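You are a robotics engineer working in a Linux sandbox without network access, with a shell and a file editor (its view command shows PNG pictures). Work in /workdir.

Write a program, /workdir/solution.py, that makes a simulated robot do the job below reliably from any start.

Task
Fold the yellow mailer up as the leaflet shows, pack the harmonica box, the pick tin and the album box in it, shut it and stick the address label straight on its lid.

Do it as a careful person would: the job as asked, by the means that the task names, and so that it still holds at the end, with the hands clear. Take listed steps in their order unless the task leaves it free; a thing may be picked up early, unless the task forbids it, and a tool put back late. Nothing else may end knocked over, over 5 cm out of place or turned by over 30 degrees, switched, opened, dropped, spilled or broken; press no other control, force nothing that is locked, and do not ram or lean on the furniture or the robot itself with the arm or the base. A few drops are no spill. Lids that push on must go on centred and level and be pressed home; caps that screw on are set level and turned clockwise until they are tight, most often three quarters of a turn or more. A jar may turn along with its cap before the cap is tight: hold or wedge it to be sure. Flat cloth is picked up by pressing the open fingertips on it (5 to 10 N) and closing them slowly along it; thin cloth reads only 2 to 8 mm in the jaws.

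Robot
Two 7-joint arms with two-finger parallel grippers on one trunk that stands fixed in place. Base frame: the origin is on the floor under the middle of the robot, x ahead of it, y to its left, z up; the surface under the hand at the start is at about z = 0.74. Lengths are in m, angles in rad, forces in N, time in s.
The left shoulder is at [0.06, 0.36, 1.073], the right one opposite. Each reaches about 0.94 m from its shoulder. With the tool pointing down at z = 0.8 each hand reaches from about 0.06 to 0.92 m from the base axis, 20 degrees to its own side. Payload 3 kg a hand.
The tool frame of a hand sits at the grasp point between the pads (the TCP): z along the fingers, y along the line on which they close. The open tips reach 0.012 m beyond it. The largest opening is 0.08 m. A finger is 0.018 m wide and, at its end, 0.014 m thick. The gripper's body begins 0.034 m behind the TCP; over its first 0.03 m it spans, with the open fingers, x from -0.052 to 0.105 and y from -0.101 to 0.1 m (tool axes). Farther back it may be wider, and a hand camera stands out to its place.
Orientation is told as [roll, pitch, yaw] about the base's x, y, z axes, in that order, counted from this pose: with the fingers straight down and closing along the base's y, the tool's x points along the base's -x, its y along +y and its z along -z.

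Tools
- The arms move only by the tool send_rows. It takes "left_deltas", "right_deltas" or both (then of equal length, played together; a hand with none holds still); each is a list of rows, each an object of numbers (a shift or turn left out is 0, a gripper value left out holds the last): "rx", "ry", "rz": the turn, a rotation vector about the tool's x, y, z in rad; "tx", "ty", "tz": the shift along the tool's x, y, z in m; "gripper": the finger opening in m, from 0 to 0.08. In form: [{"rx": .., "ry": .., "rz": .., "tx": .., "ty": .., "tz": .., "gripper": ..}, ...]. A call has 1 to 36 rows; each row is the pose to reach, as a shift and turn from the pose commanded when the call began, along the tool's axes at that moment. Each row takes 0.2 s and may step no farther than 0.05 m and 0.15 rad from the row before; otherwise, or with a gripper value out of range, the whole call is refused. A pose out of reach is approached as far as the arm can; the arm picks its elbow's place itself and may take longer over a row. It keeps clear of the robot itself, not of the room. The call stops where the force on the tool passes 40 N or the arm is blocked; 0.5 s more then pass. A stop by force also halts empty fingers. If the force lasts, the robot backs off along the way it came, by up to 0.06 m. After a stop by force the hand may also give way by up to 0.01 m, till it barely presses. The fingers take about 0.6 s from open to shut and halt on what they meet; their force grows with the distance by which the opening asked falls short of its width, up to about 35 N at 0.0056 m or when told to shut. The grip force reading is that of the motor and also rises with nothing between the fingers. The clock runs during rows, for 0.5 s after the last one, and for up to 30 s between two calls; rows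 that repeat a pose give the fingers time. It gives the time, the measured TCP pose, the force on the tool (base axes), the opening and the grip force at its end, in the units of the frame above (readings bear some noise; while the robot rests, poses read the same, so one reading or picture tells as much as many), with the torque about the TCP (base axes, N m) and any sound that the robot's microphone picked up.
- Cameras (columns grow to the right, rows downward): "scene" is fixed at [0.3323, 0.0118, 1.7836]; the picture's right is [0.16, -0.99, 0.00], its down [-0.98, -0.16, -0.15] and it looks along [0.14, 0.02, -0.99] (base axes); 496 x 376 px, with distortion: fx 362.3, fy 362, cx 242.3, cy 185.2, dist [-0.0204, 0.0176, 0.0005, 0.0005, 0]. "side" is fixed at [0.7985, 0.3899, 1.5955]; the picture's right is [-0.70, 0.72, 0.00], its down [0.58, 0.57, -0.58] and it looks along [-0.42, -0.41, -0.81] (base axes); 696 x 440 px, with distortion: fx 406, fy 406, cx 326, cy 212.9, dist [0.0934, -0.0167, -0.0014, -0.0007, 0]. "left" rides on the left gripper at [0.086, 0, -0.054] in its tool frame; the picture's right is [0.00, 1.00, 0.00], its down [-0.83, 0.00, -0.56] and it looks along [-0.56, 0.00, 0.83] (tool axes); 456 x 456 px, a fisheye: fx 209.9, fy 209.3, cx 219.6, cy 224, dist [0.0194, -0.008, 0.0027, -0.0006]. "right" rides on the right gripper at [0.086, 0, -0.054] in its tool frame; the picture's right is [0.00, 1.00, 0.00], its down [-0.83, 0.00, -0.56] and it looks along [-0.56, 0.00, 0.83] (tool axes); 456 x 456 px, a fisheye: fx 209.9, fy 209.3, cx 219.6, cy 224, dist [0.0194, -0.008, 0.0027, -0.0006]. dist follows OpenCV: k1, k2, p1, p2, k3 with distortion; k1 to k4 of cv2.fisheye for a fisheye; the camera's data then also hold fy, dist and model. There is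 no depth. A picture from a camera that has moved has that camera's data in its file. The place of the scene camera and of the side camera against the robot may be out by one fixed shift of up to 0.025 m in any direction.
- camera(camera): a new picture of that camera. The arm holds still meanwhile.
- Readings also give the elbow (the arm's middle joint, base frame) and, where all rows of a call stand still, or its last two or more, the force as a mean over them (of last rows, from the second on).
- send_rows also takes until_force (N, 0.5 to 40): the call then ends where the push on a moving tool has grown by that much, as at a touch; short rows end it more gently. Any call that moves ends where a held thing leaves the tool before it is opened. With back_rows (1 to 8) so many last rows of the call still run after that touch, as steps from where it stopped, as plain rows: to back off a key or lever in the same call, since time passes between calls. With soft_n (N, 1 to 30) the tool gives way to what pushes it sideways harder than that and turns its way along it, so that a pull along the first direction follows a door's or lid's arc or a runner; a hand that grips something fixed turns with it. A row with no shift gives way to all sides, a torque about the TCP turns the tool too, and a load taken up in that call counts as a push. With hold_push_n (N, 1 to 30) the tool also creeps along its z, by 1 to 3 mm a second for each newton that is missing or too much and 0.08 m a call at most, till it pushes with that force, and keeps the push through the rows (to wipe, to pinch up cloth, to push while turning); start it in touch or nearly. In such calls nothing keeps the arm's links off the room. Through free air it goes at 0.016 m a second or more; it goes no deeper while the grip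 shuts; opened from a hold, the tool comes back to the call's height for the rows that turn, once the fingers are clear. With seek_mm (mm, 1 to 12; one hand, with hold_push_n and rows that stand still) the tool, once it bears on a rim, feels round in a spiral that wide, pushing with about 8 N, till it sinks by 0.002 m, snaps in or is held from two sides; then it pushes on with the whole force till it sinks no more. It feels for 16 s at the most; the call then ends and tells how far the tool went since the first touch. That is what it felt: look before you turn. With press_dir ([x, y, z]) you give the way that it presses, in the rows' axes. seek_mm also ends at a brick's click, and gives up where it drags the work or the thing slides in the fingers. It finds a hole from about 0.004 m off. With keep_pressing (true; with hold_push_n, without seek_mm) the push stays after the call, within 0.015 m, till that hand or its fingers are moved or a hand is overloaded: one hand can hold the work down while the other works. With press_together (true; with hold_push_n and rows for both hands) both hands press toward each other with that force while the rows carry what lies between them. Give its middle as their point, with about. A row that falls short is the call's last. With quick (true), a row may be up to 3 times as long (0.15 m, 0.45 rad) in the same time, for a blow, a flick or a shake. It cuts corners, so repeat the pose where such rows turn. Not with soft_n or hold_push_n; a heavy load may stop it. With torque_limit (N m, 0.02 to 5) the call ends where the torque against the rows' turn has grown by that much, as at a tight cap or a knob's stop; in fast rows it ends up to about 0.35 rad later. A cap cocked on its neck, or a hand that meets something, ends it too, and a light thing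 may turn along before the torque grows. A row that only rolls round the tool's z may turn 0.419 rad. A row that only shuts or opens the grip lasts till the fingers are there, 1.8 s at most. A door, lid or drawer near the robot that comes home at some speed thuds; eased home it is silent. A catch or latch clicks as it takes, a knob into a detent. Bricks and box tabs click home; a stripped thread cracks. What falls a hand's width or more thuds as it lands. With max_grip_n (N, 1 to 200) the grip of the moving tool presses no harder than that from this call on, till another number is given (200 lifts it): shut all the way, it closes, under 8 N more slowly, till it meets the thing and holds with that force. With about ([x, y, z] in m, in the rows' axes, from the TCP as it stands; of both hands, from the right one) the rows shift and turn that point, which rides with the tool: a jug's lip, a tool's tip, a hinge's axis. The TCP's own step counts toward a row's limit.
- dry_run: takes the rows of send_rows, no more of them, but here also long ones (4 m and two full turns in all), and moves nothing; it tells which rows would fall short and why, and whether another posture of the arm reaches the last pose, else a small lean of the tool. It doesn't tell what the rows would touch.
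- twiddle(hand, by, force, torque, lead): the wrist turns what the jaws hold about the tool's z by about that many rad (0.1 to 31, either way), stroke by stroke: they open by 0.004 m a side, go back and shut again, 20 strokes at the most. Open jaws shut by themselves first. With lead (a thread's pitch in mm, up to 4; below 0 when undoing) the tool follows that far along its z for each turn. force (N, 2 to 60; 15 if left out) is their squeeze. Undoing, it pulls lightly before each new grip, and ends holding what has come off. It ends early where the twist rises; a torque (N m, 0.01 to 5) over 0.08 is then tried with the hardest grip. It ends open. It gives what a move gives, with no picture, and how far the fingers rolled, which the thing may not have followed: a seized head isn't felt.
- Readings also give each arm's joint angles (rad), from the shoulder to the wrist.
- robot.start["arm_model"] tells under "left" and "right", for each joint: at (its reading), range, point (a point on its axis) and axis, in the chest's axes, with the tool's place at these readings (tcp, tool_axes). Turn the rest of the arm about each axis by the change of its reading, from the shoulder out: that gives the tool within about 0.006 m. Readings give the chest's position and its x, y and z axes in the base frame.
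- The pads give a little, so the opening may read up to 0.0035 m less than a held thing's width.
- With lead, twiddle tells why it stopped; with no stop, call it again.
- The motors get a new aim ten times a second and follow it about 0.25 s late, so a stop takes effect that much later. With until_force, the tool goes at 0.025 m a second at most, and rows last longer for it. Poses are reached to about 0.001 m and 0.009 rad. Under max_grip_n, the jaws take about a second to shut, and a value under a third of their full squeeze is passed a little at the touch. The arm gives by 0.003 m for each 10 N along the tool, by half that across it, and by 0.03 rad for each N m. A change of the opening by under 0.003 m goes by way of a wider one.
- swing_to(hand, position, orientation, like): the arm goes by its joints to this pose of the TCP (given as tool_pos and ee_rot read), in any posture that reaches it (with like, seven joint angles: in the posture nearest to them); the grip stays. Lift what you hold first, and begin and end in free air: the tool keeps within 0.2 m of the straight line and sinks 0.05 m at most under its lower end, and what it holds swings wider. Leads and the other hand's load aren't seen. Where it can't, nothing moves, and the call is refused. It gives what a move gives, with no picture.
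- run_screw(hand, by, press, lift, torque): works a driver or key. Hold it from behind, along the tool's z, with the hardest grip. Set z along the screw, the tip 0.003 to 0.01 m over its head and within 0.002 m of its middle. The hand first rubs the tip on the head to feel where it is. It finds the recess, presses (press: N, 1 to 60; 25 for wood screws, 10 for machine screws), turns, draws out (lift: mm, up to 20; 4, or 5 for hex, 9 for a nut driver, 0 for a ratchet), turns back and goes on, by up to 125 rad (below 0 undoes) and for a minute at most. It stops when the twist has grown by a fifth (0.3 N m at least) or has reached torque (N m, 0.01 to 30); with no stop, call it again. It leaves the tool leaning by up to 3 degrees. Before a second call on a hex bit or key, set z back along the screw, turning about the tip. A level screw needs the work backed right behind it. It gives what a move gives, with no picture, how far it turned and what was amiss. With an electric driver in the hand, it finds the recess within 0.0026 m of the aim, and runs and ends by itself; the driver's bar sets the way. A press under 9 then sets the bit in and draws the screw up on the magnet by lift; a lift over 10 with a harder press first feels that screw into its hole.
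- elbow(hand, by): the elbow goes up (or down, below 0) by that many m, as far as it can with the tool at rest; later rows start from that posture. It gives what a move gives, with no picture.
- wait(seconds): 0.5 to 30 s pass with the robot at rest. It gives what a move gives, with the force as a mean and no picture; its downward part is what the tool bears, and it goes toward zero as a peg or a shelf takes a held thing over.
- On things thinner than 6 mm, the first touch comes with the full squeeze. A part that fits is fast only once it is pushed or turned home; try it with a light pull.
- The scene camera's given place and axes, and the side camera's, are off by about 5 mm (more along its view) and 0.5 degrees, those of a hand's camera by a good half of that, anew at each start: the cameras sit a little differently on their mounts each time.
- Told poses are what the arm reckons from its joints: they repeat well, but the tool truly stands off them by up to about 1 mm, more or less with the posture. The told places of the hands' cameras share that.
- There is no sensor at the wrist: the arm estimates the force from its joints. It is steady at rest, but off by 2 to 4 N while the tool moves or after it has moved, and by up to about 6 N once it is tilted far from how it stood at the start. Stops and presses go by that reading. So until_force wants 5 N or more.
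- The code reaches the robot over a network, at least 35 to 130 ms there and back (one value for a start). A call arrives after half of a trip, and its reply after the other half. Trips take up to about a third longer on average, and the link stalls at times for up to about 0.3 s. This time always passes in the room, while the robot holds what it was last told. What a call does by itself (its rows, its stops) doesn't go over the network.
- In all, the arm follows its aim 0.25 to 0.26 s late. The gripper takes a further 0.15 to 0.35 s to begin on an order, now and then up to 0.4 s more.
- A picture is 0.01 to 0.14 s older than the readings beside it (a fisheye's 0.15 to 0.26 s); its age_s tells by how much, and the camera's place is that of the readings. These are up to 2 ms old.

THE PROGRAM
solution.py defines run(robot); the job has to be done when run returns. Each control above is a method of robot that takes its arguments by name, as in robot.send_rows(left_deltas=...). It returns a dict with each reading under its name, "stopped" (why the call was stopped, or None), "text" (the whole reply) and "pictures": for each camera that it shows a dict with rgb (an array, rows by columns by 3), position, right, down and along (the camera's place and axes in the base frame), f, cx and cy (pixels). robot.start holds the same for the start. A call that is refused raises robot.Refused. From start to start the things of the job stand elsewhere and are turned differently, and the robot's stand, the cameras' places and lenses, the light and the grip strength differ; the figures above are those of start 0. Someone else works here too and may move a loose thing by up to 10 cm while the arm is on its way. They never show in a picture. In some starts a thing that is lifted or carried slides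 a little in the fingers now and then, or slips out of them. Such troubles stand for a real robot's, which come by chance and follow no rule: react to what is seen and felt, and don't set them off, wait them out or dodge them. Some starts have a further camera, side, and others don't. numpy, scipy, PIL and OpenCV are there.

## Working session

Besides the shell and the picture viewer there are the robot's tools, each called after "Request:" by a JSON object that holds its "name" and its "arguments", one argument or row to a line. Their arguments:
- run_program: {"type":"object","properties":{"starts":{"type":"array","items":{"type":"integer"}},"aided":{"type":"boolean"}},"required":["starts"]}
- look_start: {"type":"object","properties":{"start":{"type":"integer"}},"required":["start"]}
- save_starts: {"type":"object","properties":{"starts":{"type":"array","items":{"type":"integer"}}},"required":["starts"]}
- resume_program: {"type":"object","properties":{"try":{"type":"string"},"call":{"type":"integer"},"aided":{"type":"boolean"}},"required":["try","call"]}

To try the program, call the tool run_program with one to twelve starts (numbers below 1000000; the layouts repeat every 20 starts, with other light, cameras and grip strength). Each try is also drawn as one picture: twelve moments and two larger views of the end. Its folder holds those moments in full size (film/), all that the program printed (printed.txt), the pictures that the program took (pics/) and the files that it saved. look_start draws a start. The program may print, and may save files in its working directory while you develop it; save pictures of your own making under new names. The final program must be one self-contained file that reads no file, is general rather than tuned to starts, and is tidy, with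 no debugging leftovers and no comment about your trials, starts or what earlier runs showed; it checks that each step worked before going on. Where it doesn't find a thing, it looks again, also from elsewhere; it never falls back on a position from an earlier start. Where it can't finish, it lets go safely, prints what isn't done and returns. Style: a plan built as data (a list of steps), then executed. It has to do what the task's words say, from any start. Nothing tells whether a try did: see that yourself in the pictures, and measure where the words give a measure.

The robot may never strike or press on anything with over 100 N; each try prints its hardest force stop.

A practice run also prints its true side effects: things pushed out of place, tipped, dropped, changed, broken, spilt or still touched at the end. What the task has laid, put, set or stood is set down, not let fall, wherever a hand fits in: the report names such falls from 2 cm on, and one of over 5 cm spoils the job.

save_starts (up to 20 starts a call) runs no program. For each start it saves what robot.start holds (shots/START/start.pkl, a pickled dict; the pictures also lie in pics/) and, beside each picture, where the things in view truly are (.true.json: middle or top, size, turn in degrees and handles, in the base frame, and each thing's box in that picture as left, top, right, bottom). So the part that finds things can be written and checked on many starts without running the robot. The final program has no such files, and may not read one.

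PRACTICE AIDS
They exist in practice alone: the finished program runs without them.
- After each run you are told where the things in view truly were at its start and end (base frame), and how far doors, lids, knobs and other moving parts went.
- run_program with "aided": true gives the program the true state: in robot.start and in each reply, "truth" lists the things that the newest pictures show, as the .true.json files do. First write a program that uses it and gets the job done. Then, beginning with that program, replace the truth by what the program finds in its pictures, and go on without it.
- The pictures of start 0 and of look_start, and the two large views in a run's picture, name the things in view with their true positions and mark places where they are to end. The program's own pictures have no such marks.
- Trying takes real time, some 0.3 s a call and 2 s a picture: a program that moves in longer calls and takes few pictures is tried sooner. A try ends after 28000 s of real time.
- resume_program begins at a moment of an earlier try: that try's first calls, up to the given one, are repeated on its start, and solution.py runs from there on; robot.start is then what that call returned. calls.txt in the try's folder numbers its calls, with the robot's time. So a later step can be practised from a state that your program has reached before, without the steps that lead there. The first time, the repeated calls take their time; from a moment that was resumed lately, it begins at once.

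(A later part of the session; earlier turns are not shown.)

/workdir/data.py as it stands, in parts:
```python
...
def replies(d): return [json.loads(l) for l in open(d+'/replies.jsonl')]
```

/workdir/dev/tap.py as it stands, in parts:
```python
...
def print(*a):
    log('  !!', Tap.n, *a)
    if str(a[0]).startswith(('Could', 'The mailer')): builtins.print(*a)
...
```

```bash
cd /workdir && cat p/7_pack.py p/8_label.py dev/tap.py mk.sh rd.py
```

```text
# ---------------------------------------------------------------- the things to pack

LOW = 45


def grasp_pose(hand, frame, height, opening=None):
    """The jaws across an item that lies in this frame, whichever way round suits the wrist."""
    return min((frame((0, 0, height), down(azimuth), opening=opening) for azimuth in (0, 180)),
               key=lambda pose: abs(wrist_roll(hand, pose)))


def hand_for(frame, liked):
    """The liked hand if it reaches down to this spot, else the one that does better."""
    return min((liked, OTHER[liked]), key=lambda hand: max(abs(reach(hand, frame.origin) - 530), 240))


def holding(arms, hand, name):
    return abs(arms.pose(hand).opening - ITEMS[name].width + 1) < 4.5


def pick_up(job, name, hand, depth):
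    """Look at an item from close above, grip it so deep and lift it over its like."""
    arms, item = job.arms, ITEMS[name]
    job.stand_alone(hand, Frame.of(job.items[name]).origin)
    for _ in range(3):
        place = Frame.of(job.items[name])
        outward = within_reach(hand, place.origin, 320, 760) - place.origin[:2]
        arms.travel({hand: shifted(grasp_pose(hand, place, 85, 75), (*outward, 0))})
        arms.wait(0.5)
        found = find_item([job.view(hand)], name, job.table)
        need(found, f"the {name} is not where it was")
        job.items[name] = found
        if np.linalg.norm(Frame.of(found).origin - place.origin) < 15 and abs(wrap(found["yaw"] - place.yaw, 180)) < 15:
            break
    azimuth = np.degrees(np.arctan2(*arms.aim[hand].axes[1::-1, 0]))
    place = Frame(found["x"], found["y"], azimuth + wrap(found["yaw"] - azimuth, 180))
    arms.move({hand: place((0, 0, item.height + 14), down(0), opening=item.width + 14)}, 20, hold=1)
    arms.move({hand: place((0, 0, item.height - depth), down(0))}, 5, until_force=12)
    arms.grip(hand, 0)
    need(holding(arms, hand, name), f"the {name} is not in the jaws")
    arms.move({hand: shifted(at_height(arms.aim[hand], LOW), (*(outward / 4), 0))}, 12)


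def in_the_way(job):
    """The ground that the work needs, and the items that lie on it."""
    route = blank_route(job.box, job.stations["walls"]) if job.fold("front") < 45 else []
    taken = work_ground(job.stations) | ground(BLANK, route, 15)
    return taken, [name for name in reversed(ITEMS) if (item_ground({name: job.items[name]}, 0) & taken).sum() > 12]


def way_is_clear(job):
    for name in filter(job.has_left, ITEMS):
        need(job.find_again(name), f"the {name} is not to be seen")
    return not in_the_way(job)[1]


def clear_the_way(job):
    """Put aside each item that lies where the mailer or the hands have to go."""
    arms = job.arms
    taken, names = in_the_way(job)
    for name in names:
        item = ITEMS[name]
        others = {other: state for other, state in job.items.items() if other != name}
        spot = parking_place(name, job.table, taken, job.obstacles, others, job.stations["sides"].world((250, 0, 0))[:2])
        hops = [(RIGHT, spot, 0)]
        if hand_for(Frame.of(job.items[name]), RIGHT) == LEFT:
            hops.insert(0, (LEFT, job.box, 3))
        for hand, goal, floor in hops:
            on_blank = (item_ground({name: job.items[name]}, 0) & ground(BLANK, [job.box])).sum() * CELL ** 2
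            lifted = 3 * min(1, 2 * on_blank / (item.length * item.width))
            pick_up(job, name, hand, item.height - 4 - lifted)
            arms.travel({hand: grasp_pose(hand, goal, LOW)}, 25)
            need(holding(arms, hand, name), f"the {name} slipped out")
            arms.move({hand: at_height(arms.aim[hand], floor + 5)}, 8)
            arms.grip(hand, item.width + 14)
            job.items[name] = {"x": goal.x, "y": goal.y, "yaw": goal.yaw}
            job.rise()


# Where each item goes: x, the hand camera's azimuth, the hand's tilt, the fingertips' height and the grip's depth.
BERTHS = {"pick tin": (25, -90, 0, 29.5, 6), "album box": (-25, -90, 0, 29.5, 6), "harmonica box": (0, 0, 13, 40, 8)}


def pack(job, name):
    """Bring an item in from the side, low over the table, and set it as deep as the hand fits."""
    arms = job.arms
    place = Frame.of(job.items[name])
    side = np.sign(job.box.local(place.origin)[0])
    hand = hand_for(place, RIGHT if side > 0 else LEFT)
    x, azimuth, tilt, height, depth = BERTHS[name]
    axes = rx(tilt) @ down(azimuth if hand == RIGHT else 180 - azimuth)

    def above(x, z):
        return job.box((x, 1 - (z - height) * np.tan(np.radians(tilt)), z), axes)

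    pick_up(job, name, hand, depth)
    arms.travel({hand: job.box((side * 215, -15, LOW), axes)}, 25)
    need(holding(arms, hand, name), f"the {name} slipped out")
    arms.move({hand: [above(side * 170, 105), above(x, 105)]}, 20)
    need(holding(arms, hand, name), f"the {name} slipped out")
    job.stowed.add(name)
    arms.move({hand: above(x, height)}, 8)
    arms.grip(hand, ITEMS[name].width + 6)
    arms.move({hand: above(x, 120)}, 20)


def packed(job, name):
    """Whether the item shows inside the mailer, after it was let into it or is nowhere else to be seen."""
    if name not in job.stowed and (not job.has_left(name) or job.find_again(name)):
        return False
    inside = ground([rectangle(-70, 70, -45, 45)], [job.box])
    if from_above(job.views, ITEMS[name].colour, 25)[inside].sum() < 8 and job.find_again(name):
        job.stowed.discard(name)
        return False
    return True



# ---------------------------------------------------------------- the label
# The label bends between its thirds. One third juts out from the feeder and serves as a tab.

THIRD, BITE = 29.7, 9
LID_TOP = 75
LABEL_PLACE = (22, 1, 0)


def on_tab(frame, root, lift, pitch, opening=0):
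    """The lower pad under the tab's edge, with the tab lifted about its root and the fingers pitched down."""
    edge = root + rx(-lift) @ (0, -THIRD, 0)
    return frame(edge, rx(90 - pitch) @ down(0), (0, opening / 2, TIP[2] - BITE), opening)


def peel_label(job):
    """Look at the label from close by, lift its tab with one finger, pinch it and peel it off."""
    arms, pitch = job.arms, 45
    job.stand_alone(LEFT, Frame.of(job.label).origin)
    for _ in range(3):
        before = Frame.of(job.label)
        arms.travel({LEFT: before((0, 15, 170), down(-90))})
        arms.wait(0.5)
        found = find_label([job.view(LEFT)])
        need(found, "the label is not on its feeder")
        job.label, label = found, Frame.of(found)
        if np.linalg.norm(label.origin - before.origin) < 15:
            break
    root = np.array([0, -THIRD / 2, FEEDER_TOP])
    under = on_tab(label, root, -14, pitch, 36)
    # Fingers that point away from the robot need the forearm rolled over and the elbow to one side.
    way = 1 if label.yaw + 90 + bearing(LEFT, label.origin) < -4 else -1
    arms.move({LEFT: at_height(arms.aim[LEFT], 240)})
    arms.swing(LEFT, at_height(under, 190), (1.3 * way, 0.8, -1.2 * way, 2.4, 2.2 * way, 0.6, 1.2 * way - 1.55))
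    arms.move({LEFT: [shifted(under, label.axes @ shift) for shift in ((0, -18, 40), (0, -18, 0))]}, 20)
    arms.move({LEFT: [under] + [on_tab(label, root, lift, pitch, opening)
                                for lift, opening in ((0, 34), (20, 24), (pitch, 8))]}, 3)
    arms.move({LEFT: on_tab(label, root, pitch, pitch)}, hold=5)
    peel = [(0, THIRD / 2, FEEDER_TOP) + rx(-angle) @ (0, -THIRD, 0) for angle in (15, 30, pitch)]
    arms.move({LEFT: [on_tab(label, spot, pitch, pitch) for spot in peel + [peel[-1] + (0, 5, 40)]]}, 4)
    arms.move({LEFT: at_height(arms.aim[LEFT], 260)}, 15)


def label_near(views, frame, height, pitch=0):
    """The state of the label at about this height and turn, or None."""
    white = cv2.morphologyEx(from_above(views, "white", height), cv2.MORPH_CLOSE, np.ones((5, 5)))
    near = np.linalg.norm(MAP - frame.origin[:2], axis=2) < 45
    guesses = match_outline(white, LABEL, frame.yaw + np.arange(-40, 41, 8), near)
    return best_fit(views, LABEL, [{**guess, "z": height, "pitch": pitch} for guess in guesses])


def stick_label(job):
    """Lay the label's far end on the lid, hold it there with the other hand, let the tab go and press it all on."""
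    arms, pitch = job.arms, 32
    place = Frame(*job.box.world(LABEL_PLACE)[:2], job.box.yaw)

    def holding_at(height, opening=0, back=0):
        return on_tab(place, (0, -THIRD / 2, LID_TOP + height) + rx(-pitch) @ (0, -back, 0), pitch, pitch, opening)

    def presser(y, height):
        return place((0, y, LID_TOP + height), rx(-55) @ down(-90), (-8, 0, 12), 0)

    peel_label(job)
    arms.stand(LEFT, *place.world((0, -100, 0))[:2])
    arms.stand(RIGHT, *place.world((0, 260, 0))[:2])
    arms.travel({LEFT: holding_at(50)}, 20)
    arms.travel({RIGHT: presser(75, 50)})
    arms.wait(0.5)
    held = label_near([job.view(RIGHT)], place, LID_TOP + 41, -pitch - 3)
    need(held, "the label is not in the jaws")
    arms.move({LEFT: holding_at(3)}, 4)
    arms.wait(0.5)
    job.view(RIGHT)
    arms.move({RIGHT: presser(THIRD, 8)}, 15)
    arms.move({RIGHT: [presser(THIRD, -5), presser(THIRD, -5), presser(THIRD, 5), presser(5, 5), presser(5, -6)]}, 1.5)
    job.view(RIGHT)
    arms.move({LEFT: [holding_at(3, 8)] * 4 + [holding_at(3, 8, 25)]}, 3)
    job.view(RIGHT)
    arms.move({LEFT: holding_at(40, 8, 120)})
    arms.move({RIGHT: [presser(5, 5), presser(-THIRD, 5), presser(-THIRD, -8)]}, 1.5, hold=3)
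    arms.move({RIGHT: presser(-THIRD, 20)}, 5)


def labelled(job):
    found = label_near(job.views, job.box, LID_TOP)
    return bool(found) and abs(wrap(found["yaw"] - job.box.yaw)) < 8


# ================================================================ development hooks
import json, pickle, builtins, time, traceback, base64, zlib
USE_TRUTH, RESUME, STOP_AFTER, FIRST = False, None, None, None
_log = open('log.txt', 'w')
np.set_printoptions(precision=1, suppress=True, linewidth=200)
def log(*a): builtins.print(*a, file=_log, flush=True)
def print(*a):
    log('  !!', Tap.n, *a)
    if str(a[0]).startswith(('Could', 'The mailer')): builtins.print(*a)
def short(n): return ''.join(w[0] for w in n.split()) if ' ' in n else n
NAMES = {'front wall': 'front', 'back wall': 'back', 'lid': 'lid', 'tuck flap': 'flap'}
for _s in HANDS:
    NAMES.update({f'{_s} outer wall': f'{_s} outer', f'{_s} wall top': f'{_s} top', f'{_s} inner wall': f'{_s} inner',
                  f'{_s} front ear': f'{_s} front ear', f'{_s} back ear': f'{_s} back ear', f'{_s} lid wing': f'{_s} wing'})
class Tap:
    n, T, pics = 0, {}, 0
    def __init__(s, robot): s.r, s.start, s.Refused = robot, robot.start, robot.Refused; Tap.T.update({t['name']: t for t in robot.start.get('truth', [])})
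    def __getattr__(s, name):
        def call(**k):
            fr = [f for f in traceback.extract_stack()[:-1] if f.name not in ('play', 'move', 'travel', 'grip', 'pinch_card', 'wait', 'swing', 'stand', '<listcomp>')][-1]
            Tap.n += 1
            r = getattr(s.r, name)(**k)
            Tap.T.update({t['name']: t for t in r.get('truth', [])})
            d = {a: v for a, v in r.items() if a not in ('pictures', 'text', 'arm_model')}
            heard = re.search(r'heard: (.*)', r['text'])
            d.update(n=Tap.n, call=name, at=f'{fr.name}:{fr.lineno}', heard=heard and heard[1], text=r['text'][:600] if 'out of reach' in r['text'] else '', shown=list(r.get('pictures') or ()))
            open('replies.jsonl', 'a').write(json.dumps(d, default=str) + '\n')
            F = [np.linalg.norm(r.get(h + '_ft_force', 0)) for h in HANDS]
            far = [l[:150] for l in r['text'].split('\n') if 'out of reach' in l]
            if r['stopped'] or heard or max(F) > 30 or far:
                log('   ', Tap.n, d['at'], 'F %d %d' % tuple(F), (r['stopped'] or '')[:110], heard[1] if heard else '', far[:1] or '')
            return r
        return call
def true_mailer():
    m = Tap.T.get('yellow mailer')
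    if m:
        return dict(x=m['centre'][0] * 1000, y=m['centre'][1] * 1000, yaw=m['yaw'],
                    **{v: Tap.T['yellow mailer ' + k]['now'] for k, v in NAMES.items() if 'yellow mailer ' + k in Tap.T})
_look, _shown = Job.look, {}
def look(job, hoped):
    before, place, t0, n0 = job.mailer, job.carried_to, time.process_time(), Tap.n
    rec = dict(before=before, hoped=hoped, soft=sorted(job.soft), mounts={h: list(m) for h, m in job.mounts.items()}, n0=n0, place=place and (place.x, place.y, place.yaw))
    if USE_TRUTH:
        search = job.search
        job.search = lambda spot, find: find(job.watch(*spot[:2]))
    try:
        _look(job, hoped); found = job.mailer
    except Setback:
        found = None
        if not USE_TRUTH: raise
    finally:
        job.__dict__.pop('search', None)
        t = true_mailer(); rec.update(true=t, n=Tap.n, found=job.mailer)
        open('looks.jsonl', 'a').write(json.dumps(rec, default=float) + '\n')
    s = t or found
    text = ' '.join('%s=%d' % (short(k), round(v)) for k, v in s.items() if abs(v - _shown.get(k, 0)) > 2.5); _shown.update({k: v for k, v in s.items() if abs(v - _shown.get(k, 0)) > 2.5})
    err = 'LOST' if not found else 'sup %.2f ' % support(job.views, MAILER, found) + (' '.join('%s%+.0f' % (short(k), wrap(found.get(k, 0) - v)) for k, v in t.items() if abs(wrap(found.get(k, 0) - v)) > (1.5 if k in ('x', 'y', 'yaw') else 4)) if t else '')
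    log('  look', Tap.n, text, '|', err)
    if USE_TRUTH:
        job.mailer, job.carried_to = t, None; job.soft.update(hoped)
Job.look = look
_carry_out, _init, _run = carry_out, Job.__init__, run
def pack_state(job):
    d = {k: v for k, v in job.__dict__.items() if k not in ('arms', 'views')}
    d['stations'] = {k: (f.x, f.y, f.yaw) for k, f in job.stations.items()}
    return zlib.compress(pickle.dumps(d))
def carry_out(job, step):
    act = step.act
    def logged(job):
        log('==', Tap.n, step.name[:40], 't=%d' % job.arms.reading['time_s']); act(job)
    if step.needs and not job.carried_to: open('state_%d_%s.pkl' % (Tap.n, step.name.replace(' ', '_')), 'wb').write(pack_state(job))
    _carry_out(job, step._replace(act=logged))
    if step.act is survey:
        log('  stations', {k: (int(f.x), int(f.y), f.yaw) for k, f in job.stations.items()}, 'label', [round(job.label[k]) for k in ('x', 'y', 'yaw')])
    if STOP_AFTER and step.name.startswith(STOP_AFTER): raise SystemError
def init(job, robot):
    _init(job, robot)
    if RESUME:
        job.__dict__.update(pickle.loads(zlib.decompress(base64.b64decode(RESUME))))
        job.stations = {k: Frame(*v) for k, v in job.stations.items()}
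        job.look({})
Job.__init__ = init
def run(robot):
    if FIRST: del PLAN[:[s.name.replace(' ', '_') for s in PLAN].index(FIRST)]
    try: _run(Tap(robot))
    except SystemError: pass
    except Exception: log(traceback.format_exc()); builtins.print('CRASH')
    log('end', Tap.n, 'cpu %d' % time.process_time())
#!/bin/bash
# mk.sh 'python settings' [state file to resume from]
cd /workdir; cat p/[0-9]_*.py dev/tap.py > solution.py
if [ -n "$2" ]; then f=$(ls $2); b=$(basename "$f" .pkl); echo "RESUME='$(base64 -w0 "$f")'; FIRST=\"$(echo $b | cut -d_ -f3-)\"" >> solution.py; echo $f; fi
echo "$1" >> solution.py; python3 -m py_compile solution.py
"rd.py run from to [x y yaw] : fingertip readings"
import sys; from vis import *
d='runs/'+sys.argv[1]; F=S.Frame(*map(float,sys.argv[4:7])) if len(sys.argv)>4 else S.WORLD
np.set_printoptions(precision=1); old={}
for r in data.replies(d):
    if int(sys.argv[2])<=r['n']<=int(sys.argv[3]) and 'left_tool_pos' in r:
        o=''
        for h in S.HANDS:
            t=tool(r,h); s='%s%s g%.1f F%s '%(h[0],F.local(t.point+12*t.axes[:,2]),t.opening,np.round(np.array(r[h+'_ft_force'])@F.axes).astype(int))
            if h not in old or np.abs(old[h]-np.r_[t.point,t.opening]).max()>.3: o+=s
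            old[h]=np.r_[t.point,t.opening]
        print(r['n'],r['at'],'t%.0f'%r['time_s'],' '.join(o.split()),'STOP' if r['stopped'] else '',r['heard'] or '')
```

```bash
cd /workdir && for s in 102 101 105; do echo "#### $s"; cut -c1-200 runs/032_start$s/log.txt | head -90; done
```

```text
#### 102
== 1 find the things t=1
  look 25 x=391 y=-49 yaw=-60 | sup 0.97 
  stations {'walls': (456, -144, 180), 'sides': (480, -200, -90), 'lid': (472, -132, 180)} label [542, 223, -86]
== 25 make room t=43
  look 67  | sup 0.98 
== 67 bring the mailer to where its walls can  t=119
    69 slide_blank:893 F 1 0 stopped in row 10 (left hand): the force on the tool passed its limit at 40 N (the readings are from after the  
  !! 69 bring the mailer to where its walls can be worked on: stopped in row 10 (left hand): the force on the tool passed its limit at 40 N (the readings are from after the stop); the commanded pose i
  look 79 y=-52 | sup 0.97 x+2
== 79 bring the mailer to where its walls can  t=138
    86 rise:775 F 1 1   ['right hand out of reach, approached as far as the arm can: row 1 (row 1: joint 4 at its end (1 is at the shoulder); short by 0.019 m and 0.0 rad)']
  look 86 x=455 y=-144 yaw=-179 | LOST
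== 86 raise the front wall t=163
  look 102 front=74 | sup 0.98 x+2
== 102 crease the back wall t=201
  look 120 front=67 back=30 | sup 0.97 x+2
== 120 raise the back wall t=248
  look 134 y=-140 back=78 | sup 0.96 
== 134 square the front wall t=290
  look 148 y=-145 front=90 lfe=-20 rfe=-20 | sup 0.95 
== 148 bring the mailer to where its sides can  t=332
  look 163 x=469 y=-200 yaw=-90 front=84 back=74 | sup 0.97 x+2
== 163 fold in the left ears t=364
  look 184 front=90 back=64 lfe=92 lbe=84 | sup 0.96 x+2
== 184 fold in the right ears t=426
  look 205 rfe=93 rbe=83 | sup 0.96 x+2
== 205 roll the left side wall t=489
    226 roll_side:1124 F 2 1 stopped in row 3 (left hand): the held thing left the tool; the commanded pose is now the measured one  
    231 roll_side:1126 F 22 1  click, click 
  look 244 back=89 lo=90 lt=87 li=93 lfe=90 lbe=90 | sup 0.96 lt-34 li+39
== 244 roll the right side wall t=575
    266 roll_side:1126 F 1 8  click, click 
  look 282 x=472 ro=90 rt=90 ri=90 rfe=90 rbe=90 | sup 0.91 rt-37 ri+42 rbe-4
== 282 fold in the left wing t=661
  look 298 x=469 lw=97 | sup 0.90 
== 298 fold in the right wing t=703
  look 314 x=466 rw=97 | sup 0.90 
== 314 crease the lid and its flap t=743
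  look 334 x=471 lid=-48 flap=52 | sup 0.89 
== 334 pack the pick tin t=791
  look 354  | sup 0.89 
== 354 pack the album box t=828
  look 374 x=468 lid=-53 | sup 0.89 
== 374 pack the harmonica box t=867
  look 394  | sup 0.89 
== 394 bring the mailer to where its lid can be t=904
  look 409 x=472 y=-131 yaw=-180 | sup 0.87 x+2 y-2 ro-6
== 409 raise the lid t=935
  look 426 lid=-9 | sup 0.87 x+2 ro-6
== 426 shut the lid t=979
  look 443 y=-128 yaw=180 lid=93 flap=86 | sup 0.85 ro-6
== 443 stick the label on t=1027
  look 480 yaw=-180 | sup 0.83 ro-6
  !! 480 The mailer is folded, packed, shut and labelled.
end 480 cpu 49
#### 101
== 1 find the things t=1
  look 25 x=459 y=8 yaw=-38 | sup 0.97 
  stations {'walls': (476, -8, 180), 'sides': (480, -76, -90), 'lid': (472, -40, 180)} label [637, 342, -70]
== 25 make room t=42
  look 67  | sup 0.97 
== 67 bring the mailer to where its walls can  t=125
  look 79 x=436 y=-26 yaw=-132 | sup 0.97 
== 79 bring the mailer to where its walls can  t=153
    83 slide_blank:898 F 3 1 stopped in row 27 (right hand): the force on the tool passed its limit at 40 N (the readings are from after th  
  !! 83 bring the mailer to where its walls can be worked on: stopped in row 27 (right hand): the force on the tool passed its limit at 40 N (the readings are from after the stop); the commanded pose 
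  look 93 x=469 y=-8 yaw=-176 | sup 0.97 
== 93 raise the front wall t=179
  look 109 front=74 | sup 0.98 
== 109 crease the back wall t=221
  look 127 front=67 back=31 | sup 0.97 y-2
== 127 raise the back wall t=269
  look 141 y=-5 back=79 | sup 0.96 
== 141 square the front wall t=315
  look 155 y=-8 front=92 lfe=-29 rfe=-29 | sup 0.93 
== 155 bring the mailer to where its sides can  t=357
  look 170 x=480 y=-75 yaw=-90 back=75 | sup 0.97 
== 170 fold in the left ears t=392
  look 191 back=64 lfe=93 lbe=84 | sup 0.95 x+2
== 191 fold in the right ears t=455
  look 212 rfe=93 rbe=85 | sup 0.94 
== 212 roll the left side wall t=522
  look 250 x=475 back=80 lo=51 lt=44 li=70 lfe=89 | sup 0.93 x+2 y-2 lt-8 lfe+4
== 250 roll the left side wall t=615
    263 roll_side:1119 F 9 5 stopped in row 10 (left hand): the force on the tool passed its limit at 42 N (the readings are from after the  
  !! 263 roll the left side wall: stopped in row 10 (left hand): the force on the tool passed its limit at 42 N (the readings are from after the stop); the commanded pose is now the measured one
  look 273 x=478 y=-81 lt=52 li=36 | sup 0.91 lt-16 li+17
== 273 roll the left side wall t=666
    286 roll_side:1119 F 39 7   
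    287 roll_side:1119 F 4 2 stopped in row 2 (left hand): the force on the tool passed its limit at 43 N (the readings are from after the   
  !! 287 roll the left side wall: stopped in row 2 (left hand): the force on the tool passed its limit at 43 N (the readings are from after the stop); the commanded pose is now the measured one
  look 297 x=481 y=-88 lt=56 | sup 0.91 lt-15 li+17
== 297 roll the left side wall t=719
    310 roll_side:1119 F 7 3 stopped in row 10 (left hand): the force on the tool passed its limit at 41 N (the readings are from after the  
  !! 310 roll the left side wall: stopped in row 10 (left hand): the force on the tool passed its limit at 41 N (the readings are from after the stop); the commanded pose is now the measured one
  look 320 x=484 y=-95 yaw=-87 back=77 li=31 | sup 0.90 lt-18 li+43
  !! 320 Could not roll the left side wall: 4 tries to roll the left side wall failed
  !! 320 Not done: roll the left side wall; roll the right side wall; fold in the left wing; fold in the right wing; crease the lid and its flap; pack the pick tin; pack the album box; pack the harmon
end 320 cpu 40
#### 105
== 1 find the things t=1
  look 25 x=469 y=-60 yaw=-79 | sup 0.90 
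  stations {'walls': (476, 0, 180), 'sides': (480, -48, -90), 'lid': (472, -40, 180)} label [684, 320, -66]
== 25 make room t=43
  look 67  | sup 0.97 
== 67 bring the mailer to where its walls can  t=113
    72 slide_blank:898 F 2 1 stopped in row 20 (right hand): the force on the tool passed its limit at 40 N (the readings are from after th  
  !! 72 bring the mailer to where its walls can be worked on: stopped in row 20 (right hand): the force on the tool passed its limit at 40 N (the readings are from after the stop); the commanded pose 
  look 82 y=-4 yaw=-179 | sup 0.97 
== 82 raise the front wall t=146
    89 raise_front_wall:927 F 4 2 stopped in row 4 (right hand): the force on the tool passed its limit at 40 N (the readings are from after the  
  !! 89 raise the front wall: stopped in row 4 (right hand): the force on the tool passed its limit at 40 N (the readings are from after the stop); the commanded pose is now the measured one
  look 99 x=473 y=-8 | sup 0.97 
== 99 raise the front wall t=178
  look 115 y=-11 front=74 | sup 0.98 
== 115 crease the back wall t=218
  look 133 front=66 back=31 | sup 0.96 
== 133 raise the back wall t=268
  look 147 y=-7 back=79 | sup 0.95 
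== 147 square the front wall t=313
  look 161 front=92 lfe=-28 rfe=-28 | sup 0.93 
== 161 bring the mailer to where its sides can  t=357
  look 176 x=488 y=-48 yaw=-91 back=75 | sup 0.97 
== 176 fold in the left ears t=392
  look 197 back=66 lfe=94 lbe=83 | sup 0.96 
== 197 fold in the right ears t=453
  look 218 rfe=92 rbe=84 | sup 0.94 
== 218 roll the left side wall t=519
  look 256 back=80 lo=51 lt=45 li=70 lfe=89 | sup 0.94 lt-5 lfe+4
== 256 roll the left side wall t=608
    269 roll_side:1119 F 7 2 stopped in row 10 (left hand): the force on the tool passed its limit at 42 N (the readings are from after the  
  !! 269 roll the left side wall: stopped in row 10 (left hand): the force on the tool passed its limit at 42 N (the readings are from after the stop); the commanded pose is now the measured one
  look 279 x=491 y=-51 lt=51 li=37 | sup 0.91 lt-14 li+17
== 279 roll the left side wall t=657
    292 roll_side:1119 F 30 6   
    293 roll_side:1119 F 12 2 stopped in row 6 (left hand): the force on the tool passed its limit at 45 N (the readings are from after the   
  !! 293 roll the left side wall: stopped in row 6 (left hand): the force on the tool passed its limit at 45 N (the readings are from after the stop); the commanded pose is now the measured one
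  look 303 x=496 y=-59 lt=70 li=8 lfe=94 | sup 0.90 lt-38 li+46
== 303 roll the left side wall t=709
    316 roll_side:1119 F 38 6   
    317 roll_side:1119 F 3 2 stopped in row 2 (left hand): the force on the tool passed its limit at 42 N (the readings are from after the   
  !! 317 roll the left side wall: stopped in row 2 (left hand): the force on the tool passed its limit at 42 N (the readings are from after the stop); the commanded pose is now the measured one
  look 327 x=500 y=-64 li=4 | sup 0.93 lt-39 li+41 lfe+4
  !! 327 Could not roll the left side wall: 4 tries to roll the left side wall failed
  !! 327 Not done: roll the left side wall; roll the right side wall; fold in the left wing; fold in the right wing; crease the lid and its flap; pack the pick tin; pack the album box; pack the harmon
end 327 cpu 41
```

```bash
cd /workdir && for s in 107 110 119 114 100; do echo "#### $s"; grep -v '!!' runs/032_start$s/log.txt | cut -c1-130 | awk '/roll the/{c++} c<=2' | grep -v '^== .*\(find\|make room\|raise\|crease\|square\|fold in\)' ; done
```

```text
#### 107
  look 25 x=490 y=-28 yaw=-89 | sup 0.97 
  stations {'walls': (476, -76, 180), 'sides': (480, -148, -90), 'lid': (460, -68, 180)} label [594, 296, -113]
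  look 67  | sup 0.97 
== 67 bring the mailer to where its walls can  t=125
  look 79 x=475 y=-76 yaw=-180 | sup 0.97 
  look 95 y=-79 front=74 | sup 0.98 
  look 113 front=67 back=31 | sup 0.97 
  look 127 y=-73 back=79 | sup 0.94 
  look 141 y=-76 front=92 lfe=-28 rfe=-28 | sup 0.95 
== 141 bring the mailer to where its sides can  t=329
  look 156 x=480 y=-149 yaw=-90 back=76 | sup 0.95 x+2
  look 177 back=66 lfe=92 lbe=85 | sup 0.96 
  look 198 rfe=93 rbe=84 | sup 0.95 x+2
== 198 roll the left side wall t=488
  look 236 x=474 back=80 lo=51 lt=43 li=71 lfe=89 | sup 0.92 lt-7
== 236 roll the left side wall t=576
    249 roll_side:1119 F 36 7   
    250 roll_side:1119 F 5 2 stopped in row 6 (left hand): the force on the tool passed its limit at 43 N (the readings are from a
  look 260 x=477 y=-156 lt=58 li=28 | sup 0.90 lt-24 li+27
#### 110
  look 25 x=495 y=-134 yaw=50 | sup 0.97 
  stations {'walls': (528, -148, 180), 'sides': (480, -200, -90), 'lid': (448, -64, 180)} label [674, 128, -82]
  look 55  | sup 0.98 
== 55 bring the mailer to where its walls can  t=97
    57 slide_blank:893 F 1 1 stopped in row 10 (left hand): the force on the tool passed its limit at 40 N (the readings are from 
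  look 67  | sup 0.97 
== 67 bring the mailer to where its walls can  t=114
  look 79 x=569 y=-168 yaw=131 | sup 0.98 
== 79 bring the mailer to where its walls can  t=140
  look 90 x=528 y=-150 yaw=-180 | sup 0.97 
    97 raise_front_wall:927 F 1 2 stopped in row 3 (right hand): the force on the tool passed its limit at 40 N (the readings are 
  look 107 y=-156 | sup 0.97 
    113 raise_front_wall:926 F 1 3 stopped in row 3 (right hand): the force on the tool passed its limit at 40 N (the readings are
  look 123  | sup 0.97 
  look 139 x=531 y=-160 front=73 | sup 0.98 
  look 157 front=68 back=30 | sup 0.97 
  look 171 y=-153 yaw=-177 back=79 | sup 0.97 
  look 185 y=-158 front=90 lfe=-22 rfe=-22 | sup 0.95 
== 185 bring the mailer to where its sides can  t=397
  look 200 x=481 y=-199 yaw=-90 back=76 | sup 0.96 
  look 221 back=66 lfe=92 lbe=85 | sup 0.96 
  look 242 rfe=94 rbe=84 | sup 0.96 
== 242 roll the left side wall t=556
  look 280 x=478 back=80 lo=51 lt=44 li=70 lfe=89 | sup 0.94 lt-8 li+4
== 280 roll the left side wall t=644
    293 roll_side:1119 F 38 7   
    294 roll_side:1119 F 7 2 stopped in row 3 (left hand): the force on the tool passed its limit at 40 N (the readings are from a
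  look 304 x=483 y=-202 lt=51 li=37 | sup 0.92 lt-24 li+26
#### 119
  look 24 x=480 y=-84 yaw=9 | sup 0.97 
  stations {'walls': (460, -20, 180), 'sides': (484, -120, -90), 'lid': (472, -40, 180)} label [528, 347, -90]
  look 79  | sup 0.97 
== 79 bring the mailer to where its walls can  t=152
    81 slide_blank:893 F 1 1 stopped in row 10 (right hand): the force on the tool passed its limit at 40 N (the readings are from
  look 91  | sup 0.97 
== 91 bring the mailer to where its walls can  t=172
  look 103 x=501 y=-40 yaw=130 | sup 0.98 
== 103 bring the mailer to where its walls can  t=203
  look 114 x=461 y=-19 yaw=180 | sup 0.97 
  look 130 y=-22 front=74 | sup 0.98 
  look 148 yaw=-180 front=67 back=31 | sup 0.96 
  look 162 y=-17 back=79 | sup 0.95 
  look 176 y=-20 front=92 lfe=-27 rfe=-27 | sup 0.94 
== 176 bring the mailer to where its sides can  t=401
  look 191 x=484 y=-120 yaw=-90 back=74 | sup 0.98 
  look 212 back=66 lfe=93 lbe=85 | sup 0.96 
  look 233 rfe=93 rbe=84 | sup 0.94 
== 233 roll the left side wall t=568
  look 271 x=480 back=80 lo=51 lt=44 li=70 lfe=89 | sup 0.94 lt-5
== 271 roll the left side wall t=658
    284 roll_side:1119 F 8 0 stopped in row 10 (left hand): the force on the tool passed its limit at 40 N (the readings are from 
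  look 294 x=484 y=-125 lt=50 li=42 | sup 0.92 lt-14 li+11
#### 114
  look 25 x=559 y=24 yaw=20 | sup 0.97 
  stations {'walls': (476, 0, 180), 'sides': (480, -32, -90), 'lid': (468, -40, 180)} label [700, 291, -79]
  look 55  | sup 0.97 
== 55 bring the mailer to where its walls can  t=94
  look 67 x=517 y=-15 yaw=133 | sup 0.97 
== 67 bring the mailer to where its walls can  t=128
  look 78 x=477 y=0 yaw=179 | sup 0.97 
    84 raise_front_wall:926 F 1 2 stopped in row 3 (right hand): the force on the tool passed its limit at 40 N (the readings are 
  look 94  | sup 0.97 
  look 110 y=-4 front=74 | sup 0.98 
  look 128 front=67 back=31 | sup 0.97 
  look 142 y=1 yaw=-179 back=79 | sup 0.96 
  look 156 y=-2 front=92 lfe=-26 rfe=-26 | sup 0.95 
== 156 bring the mailer to where its sides can  t=359
  look 171 x=480 y=-32 yaw=-90 back=75 | sup 0.95 
  look 192 back=66 lfe=92 lbe=84 | sup 0.95 
  look 213 rfe=93 rbe=84 | sup 0.94 
== 213 roll the left side wall t=525
    237 roll_side:1126 F 20 4  click, click 
  look 251 x=484 back=89 lo=90 lt=87 li=92 lfe=90 lbe=90 | sup 0.94 lt-34 li+40 lbe-5
== 251 roll the right side wall t=615
  look 282 x=428 y=-203 ro=88 rt=50 ri=56 rfe=89 | sup 0.78 front+5 ro-40 rt+21 ri-13
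== 282 bring the mailer to where its sides can  t=690
  look 297 x=479 y=-32 | sup 0.75 ro+12
#### 100
  look 25 x=486 y=79 yaw=138 | sup 0.97 
  stations {'walls': (460, -24, 180), 'sides': (480, -124, -90), 'lid': (472, -40, 180)} label [526, 345, -90]
    40 stand_alone:783 F 1 1 stopped (right hand): the arm was blocked; the commanded pose is now the measured one  
  look 45  | sup 0.97 
    59 stand_alone:783 F 0 2 stopped (right hand): the arm was blocked; the commanded pose is now the measured one  
  look 66  | sup 0.97 
  look 96  | sup 0.97 
== 96 bring the mailer to where its walls can  t=192
  look 108 x=461 y=-24 yaw=180 | sup 0.97 
  look 124 y=-27 front=73 | sup 0.97 
  look 142 y=-23 front=61 back=30 | sup 0.96 
  look 156 y=-17 yaw=-179 back=79 lbe=-7 | sup 0.95 lbe+5
  look 170 y=-20 yaw=180 front=92 lfe=-26 lbe=-1 rfe=-26 | sup 0.93 
== 170 bring the mailer to where its sides can  t=396
  look 185 x=492 y=-126 yaw=-90 back=73 | sup 0.96 
  look 206 back=66 lfe=93 lbe=84 | sup 0.95 
  look 227 rfe=93 rbe=84 | sup 0.94 
== 227 roll the left side wall t=564
    254 roll_side:1128 F 18 1  click, click 
  look 265 x=497 back=88 lo=90 lt=87 li=93 lfe=90 lbe=90 | sup 0.93 lt-33 li+39
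== 265 roll the right side wall t=653
    270 roll_side:1108 F 1 1 stopped in row 7 (right hand): the arm was blocked; the commanded pose is now the measured one  
    275 watch:790 F 1 0 stopped (right hand): the arm was blocked; the commanded pose is now the measured one  
  look 275 x=500 | LOST
```

```bash
cd /workdir && python3 rd.py 032_start102 212 240 469 -200 -90; echo; python3 rd.py 032_start101 219 246 480 -75 -90
```

```text
212 roll_side:1111 t507 l[-201.1 -13. 114.7] g0.0 F[-4 2 1] r[131.8 82.8 267. ] g2.7 F[-1 1 0]  
213 roll_side:1113 t511 l[-163.4 -13. 96. ] g0.0 F[-3 1 0] r[ 51.3 82.8 218.7] g2.7 F[ 3 -1 4]  
214 roll_side:1114 t513 l[-96.4 -13. 111. ] g0.0 F[-3 0 1]  
215 roll_side:1116 t514 r[ 51. 101.4 215.7] g2.7 F[0 0 3]  
216 roll_side:1117 t518 l[-99.7 -12.9 93.6] g75.7 F[-1 0 4] r[ 51.7 101.2 215.2] g2.7 F[2 0 2]  
217 roll_side:1119 t521 l[-86.4 -13.3 80.5] g73.9 F[-3 1 1] r[ 51.2 100.8 215.4] g2.7 F[3 0 2]  
218 roll_side:1119 t523 l[-73.4 -12.3 71.7] g45.0 F[-4 0 3]  
219 roll_side:1119 t525 l[-72.6 -13.2 55.2] g33.8 F[-2 1 2] r[ 51.3 100.4 214.9] g2.7 F[0 1 0]  
220 roll_side:1119 t527 l[-74.5 -12.6 41.2] g29.9 F[ 0 -1 4] r[ 50.9 100.6 214.7] g2.7 F[-1 0 0]  
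221 roll_side:1119 t529 l[-81.2 -12.8 39.6] g16.6 F[ 1 -1 4]  
222 roll_side:1120 t533 l[-83.3 -12.3 38.6] g9.6 F[ 0 -2 6]  
223 roll_side:1121 t535 l[-72.9 -13. 36.6] g34.4 F[-1 -2 1] r[ 51.1 100.8 215.1] g2.7 F[-1 0 0]  
224 roll_side:1122 t538 l[-72.7 -12.6 37.6] g34.1 F[ 0 -1 1] r[ 51. 54.7 220. ] g2.7 F[-1 2 2]  
225 roll_side:1123 t540 l[-82.4 -13.5 33.7] g10.5 F[-1 -1 3]  
226 roll_side:1124 t541 l[-82.9 -12.8 32.5] g9.0 F[-2 -1 2] STOP 
227 roll_side:1124 t543 l[-82.9 -13. 32.9] g9.0 F[-2 -1 1]  
228 roll_side:1126 t546 l[-82.6 -12.7 31.3] g9.0 F[-4 -3 10]  
229 roll_side:1126 t548 l[-82.9 -12.4 30.7] g9.1 F[-6 -3 14]  
230 roll_side:1126 t550 l[-82.7 -12.3 30.2] g9.2 F[-5 -4 20]  
231 roll_side:1126 t552 l[-82.7 -12.2 28.8] g9.4 F[-6 -5 21]  click, click
232 roll_side:1127 t554 l[-83.3 -13.3 30.8] g22.4 F[-2 -1 1] r[ 50.9 55. 220.1] g2.7 F[1 1 1]  
233 roll_side:1128 t558 l[-81.7 -12.3 27.7] g22.4 F[-6 -5 19] r[ 50.9 54.7 220.1] g2.7 F[1 2 0]  
234 roll_side:1130 t560 l[-83.7 -13.1 32.4] g22.4 F[-1 0 0] r[ 50.8 55. 220.1] g2.7 F[0 0 1]  
235 roll_side:1131 t561 l[-83.5 -13. 32.6] g30.4 F[-1 -1 0]  
236 roll_side:1132 t562 r[ 51.4 66.8 220. ] g2.7 F[0 0 0]  
237 roll_side:1133 t565 l[-214. -41.7 169.2] g30.4 F[-1 -1 0]  
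238 roll_side:1134 t568 l[-214.1 -41.2 169.4] g30.4 F[-1 -1 1] r[ 51.3 66.8 220. ] g59.6 F[0 1 1]  
239 rise:775 t569 l[-214.6 -41. 319.7] g30.4 F[-2 -2 0] r[ 50.9 66.3 320.7] g59.6 F[ 0 1 -1]  
240 watch:790 t572 r[181.5 -21.2 319.6] g59.6 F[0 1 1]  

219 roll_side:1111 t541 l[-202.8 -13.5 114.8] g0.0 F[4 0 0] r[130.9 82. 266.4] g2.6 F[-3 -2 3]  
220 roll_side:1113 t546 l[-164.2 -12.9 96.7] g0.0 F[ 1 -1 0] r[ 50.2 82.6 218.3] g2.6 F[-2 0 3]  
221 roll_side:1114 t548 l[-96.6 -12.9 111.3] g0.0 F[0 0 1]  
222 roll_side:1116 t549 l[-97.1 -13. 111.2] g0.0 F[ 0 -1 0] r[ 49.9 101.1 215.1] g2.6 F[-1 0 3]  
223 roll_side:1117 t553 l[-100.6 -12.6 93.4] g76.5 F[ 1 -2 4] r[ 50.1 100.7 214.9] g2.6 F[-3 -1 0]  
224 roll_side:1119 t555 l[-88.1 -13.1 79.4] g74.3 F[1 1 3]  
225 roll_side:1119 t559 l[-73. -13.4 71.4] g45.6 F[2 0 3]  
226 roll_side:1119 t562 l[-73.4 -13.4 54.9] g36.2 F[ 2 -1 3] r[ 49.9 100.8 214.7] g2.6 F[-3 0 2]  
227 roll_side:1119 t564 l[-75.7 -13. 40.3] g30.6 F[ 1 -2 2]  
228 roll_side:1119 t567 l[-82.9 -13. 40. ] g16.2 F[ 2 -1 3] r[ 49.3 100.9 214.9] g2.6 F[-6 0 2]  
229 roll_side:1120 t570 l[-84.1 -12.6 38.7] g9.4 F[ 1 -2 7]  
230 roll_side:1121 t573 l[-74.2 -12.5 37.3] g33.7 F[ 1 -1 1]  
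231 roll_side:1122 t575 l[-74.2 -12.8 37.4] g33.8 F[ 1 -2 2] r[ 49.5 54.9 219.7] g2.6 F[-4 0 3]  
232 roll_side:1123 t578 l[-83.9 -12.8 33.3] g9.7 F[ 2 -1 3] r[ 49.5 55.4 220. ] g2.6 F[-3 1 1]  
233 roll_side:1124 t582 l[-84. -12.9 32.9] g9.0 F[ 0 -1 1] r[ 49.8 55.6 219.7] g2.6 F[-3 0 2]  
234 roll_side:1126 t584   
235 roll_side:1126 t587 l[-83.8 -12.1 30.9] g9.0 F[-3 -3 18]  
236 roll_side:1126 t589 l[-83.7 -12. 30.6] g9.2 F[-5 -5 24]  
237 roll_side:1126 t591 l[-83.4 -11.7 30.3] g9.2 F[-5 -6 27]  
238 roll_side:1127 t593 l[-83.9 -13.1 31.1] g22.4 F[ 2 -1 2] r[ 49.4 55.5 219.6] g2.6 F[-3 0 2]  
239 roll_side:1128 t597 l[-82.5 -12.4 29. ] g22.3 F[-3 -7 24] r[ 49.5 55.1 219.5] g2.6 F[-2 0 2]  
240 roll_side:1130 t599 l[-84. -13. 32.7] g22.3 F[ 2 -2 0] r[ 49.9 55.3 219.8] g2.6 F[-2 0 2]  
241 roll_side:1131 t601 l[-83.8 -12.9 32.8] g30.4 F[ 1 -2 0]  
242 roll_side:1132 t602 r[ 49.9 67.3 219.4] g2.6 F[-4 -2 1]  
243 roll_side:1133 t605 l[-214.9 -41.7 170. ] g30.3 F[ 0 -1 0]  
244 roll_side:1134 t608 l[-214.6 -41.5 170.1] g30.3 F[-1 -1 0] r[ 49.8 67.2 219.3] g60.2 F[-2 0 2]  
245 rise:775 t609 l[-215.2 -41.1 319.4] g30.3 F[-1 -2 0] r[ 50.2 67.1 320. ] g60.2 F[-4 0 2]  
246 watch:790 t612 l[-215.3 -41.4 319.7] g30.3 F[-1 -1 1] r[180.6 -21.7 320.1] g60.2 F[-3 0 2]  
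```

```bash
cd /workdir && cat > fa.py <<'EOF'
"fa.py run from to : true fold angles per call"
import sys, json
d='runs/'+sys.argv[1]; a,b=int(sys.argv[2]),int(sys.argv[3]); old={}
def short(n): return ''.join(w[0] for w in n.split()[2:])
for l in open(d+'/replies.jsonl'):
    r=json.loads(l)
    if 'truth' not in r: continue
    s={}
    for t in r['truth']:
        if t['name']=='yellow mailer': s.update(x=t['centre'][0]*1000,y=t['centre'][1]*1000,yaw=t['yaw'])
        elif t['name'].startswith('yellow mailer') and 'now' in t: s[short(t['name'])]=t['now']
    ch={k:v for k,v in s.items() if abs(v-old.get(k,0))>0.9}
    if a<=r['n']<=b:
        old.update(ch); print(r['n'],r['at'].split(':')[1],' '.join('%s=%.0f'%kv for kv in ch.items()), r['heard'] or '')
EOF
python3 fa.py 032_start102 213 238; echo; python3 fa.py 032_start101 220 244; echo; python3 fa.py 032_start100 235 258; echo;  python3 fa.py 032_start114 221 243;
```

```text
213 1113 x=470 y=-202 yaw=-90 liw=6 lwt=7 low=52 lfe=92 lbe=84 fw=90 
214 1114 liw=5 lwt=5 low=88 lbe=89 
215 1116 x=469 
216 1117 x=466 y=-204 yaw=-89 lwt=30 liw=13 low=90 lbe=91 
217 1119 x=465 lwt=37 
218 1119 lwt=60 liw=12 lbe=95 
219 1119 y=-202 yaw=-90 lwt=66 liw=60 low=88 lbe=89 bw=78 
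220 1119 x=466 y=-201 liw=89 lwt=60 
221 1119 y=-200 liw=112 low=90 lwt=55 lfe=90 l=-1 
222 1120 y=-201 liw=122 bw=79 l=-3 
223 1121 x=468 liw=101 low=89 lwt=48 
224 1122 y=-202 liw=100 lwt=49 bw=88 l=3 
225 1123 liw=119 low=90 lwt=59 
226 1124 lwt=61 
227 1124  
228 1126 x=469 
229 1126 liw=117 lwt=62 
230 1126 liw=112 lwt=68 
231 1126 liw=100 lwt=80 click, click
232 1127 lwt=79 l=2 
233 1128 liw=93 lwt=88 
234 1130 lwt=87 
235 1131  
236 1132 x=470 y=-201 l=-0 
237 1133 x=471 tf=-1 rbe=83 
238 1134  

220 1113 x=481 y=-77 yaw=-90 liw=6 lwt=7 low=52 lfe=93 lbe=84 fw=91 
221 1114 x=480 liw=5 lwt=5 low=89 lbe=89 
222 1116 x=479 
223 1117 x=476 y=-78 yaw=-89 lwt=32 liw=13 low=90 lbe=92 
224 1119 y=-79 lwt=38 
225 1119 lwt=64 low=90 lbe=94 
226 1119 y=-77 yaw=-90 lwt=66 liw=59 low=88 lbe=89 bw=78 
227 1119 x=477 y=-76 liw=92 low=89 lwt=58 
228 1119 x=478 y=-74 liw=113 lfe=90 lwt=54 
229 1120 y=-76 liw=122 low=90 lbe=90 bw=79 l=-2 
230 1121 x=479 liw=102 low=89 lwt=48 
231 1122 x=478 liw=100 low=88 bw=88 l=3 
232 1123 x=479 liw=120 low=90 lwt=59 
233 1124 x=478 lwt=60 
234 1126 liw=119 
235 1126 x=479 
236 1126 liw=116 lwt=64 
237 1126 y=-77 liw=111 lwt=69 
238 1127 x=478 y=-75 liw=106 lwt=64 
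239 1128 y=-76 low=89 liw=90 lwt=80 
240 1130 y=-75 liw=100 lwt=69 tf=1 l=2 
241 1131 liw=98 lwt=66 
242 1132 y=-76 tf=-0 bw=86 
243 1133 x=475 y=-75 lwt=44 liw=70 low=52 rbe=85 
244 1134 bw=80 

235 1113 x=497 y=-127 yaw=-90 liw=6 lwt=7 low=52 lfe=93 lbe=84 fw=91 
236 1114 x=496 y=-126 liw=5 lwt=5 low=88 lbe=89 
237 1116 x=495 y=-127 
238 1117 x=493 y=-128 lwt=31 liw=13 low=90 lbe=91 
239 1119 yaw=-89 lwt=37 
240 1119 yaw=-90 lwt=60 lbe=94 
241 1119 y=-127 lwt=69 liw=54 low=88 lbe=89 bw=78 
242 1119 x=494 y=-125 liw=87 low=89 lwt=62 
243 1119 y=-124 liw=110 lfe=91 lwt=57 l=-1 
244 1120 y=-125 liw=122 low=90 lwt=55 lbe=90 bw=80 l=-3 
245 1121 x=495 y=-126 liw=99 low=88 lwt=50 lbe=89 
246 1122 x=494 bw=88 l=3 
247 1123 x=493 y=-125 liw=115 low=90 lfe=90 lwt=61 
248 1124 y=-126 liw=118 tf=1 
249 1126 x=494 y=-127 lwt=62 lbe=90 
250 1126 liw=117 lwt=63 
251 1126 liw=111 lwt=69 
252 1126 liw=102 lwt=78 
253 1127 x=493 y=-126 liw=106 lwt=73 l=2 
254 1128 liw=93 lwt=87 click, click
255 1130  
256 1131  
257 1132 x=495 tf=-0 l=-0 
258 1133 x=496 rbe=83 

221 1113 x=483 y=-35 yaw=-90 liw=6 lwt=7 low=52 lfe=92 lbe=84 fw=91 
222 1114 y=-34 liw=5 lwt=5 low=88 lbe=89 
223 1116 x=482 
224 1117 x=480 y=-36 yaw=-89 lwt=31 liw=13 low=90 lbe=91 
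225 1119 x=479 lwt=38 
226 1119 y=-35 lwt=60 liw=11 lbe=94 
227 1119 y=-34 yaw=-90 lwt=69 liw=53 low=89 lbe=92 bw=78 
228 1119 y=-33 liw=87 lwt=63 lbe=89 
229 1119 y=-32 liw=110 lfe=90 lwt=57 l=-2 
230 1120 y=-33 liw=122 low=90 lwt=56 tf=1 bw=80 l=-3 
231 1121 x=480 y=-34 liw=100 low=89 lwt=49 
232 1122 x=479 y=-33 bw=88 l=3 
233 1123 y=-32 liw=118 low=90 lwt=58 
234 1124 y=-33 liw=119 lwt=60 
235 1126 liw=118 lwt=61 
236 1126 x=480 y=-34 liw=114 lwt=65 
237 1126 liw=100 lwt=80 click, click
238 1126  
239 1127 x=479 y=-33 lwt=79 bw=89 l=2 
240 1128 y=-34 liw=92 lwt=88 
241 1130 y=-33 
242 1131  
243 1132 x=483 y=-34 tf=-1 l=-0 
```

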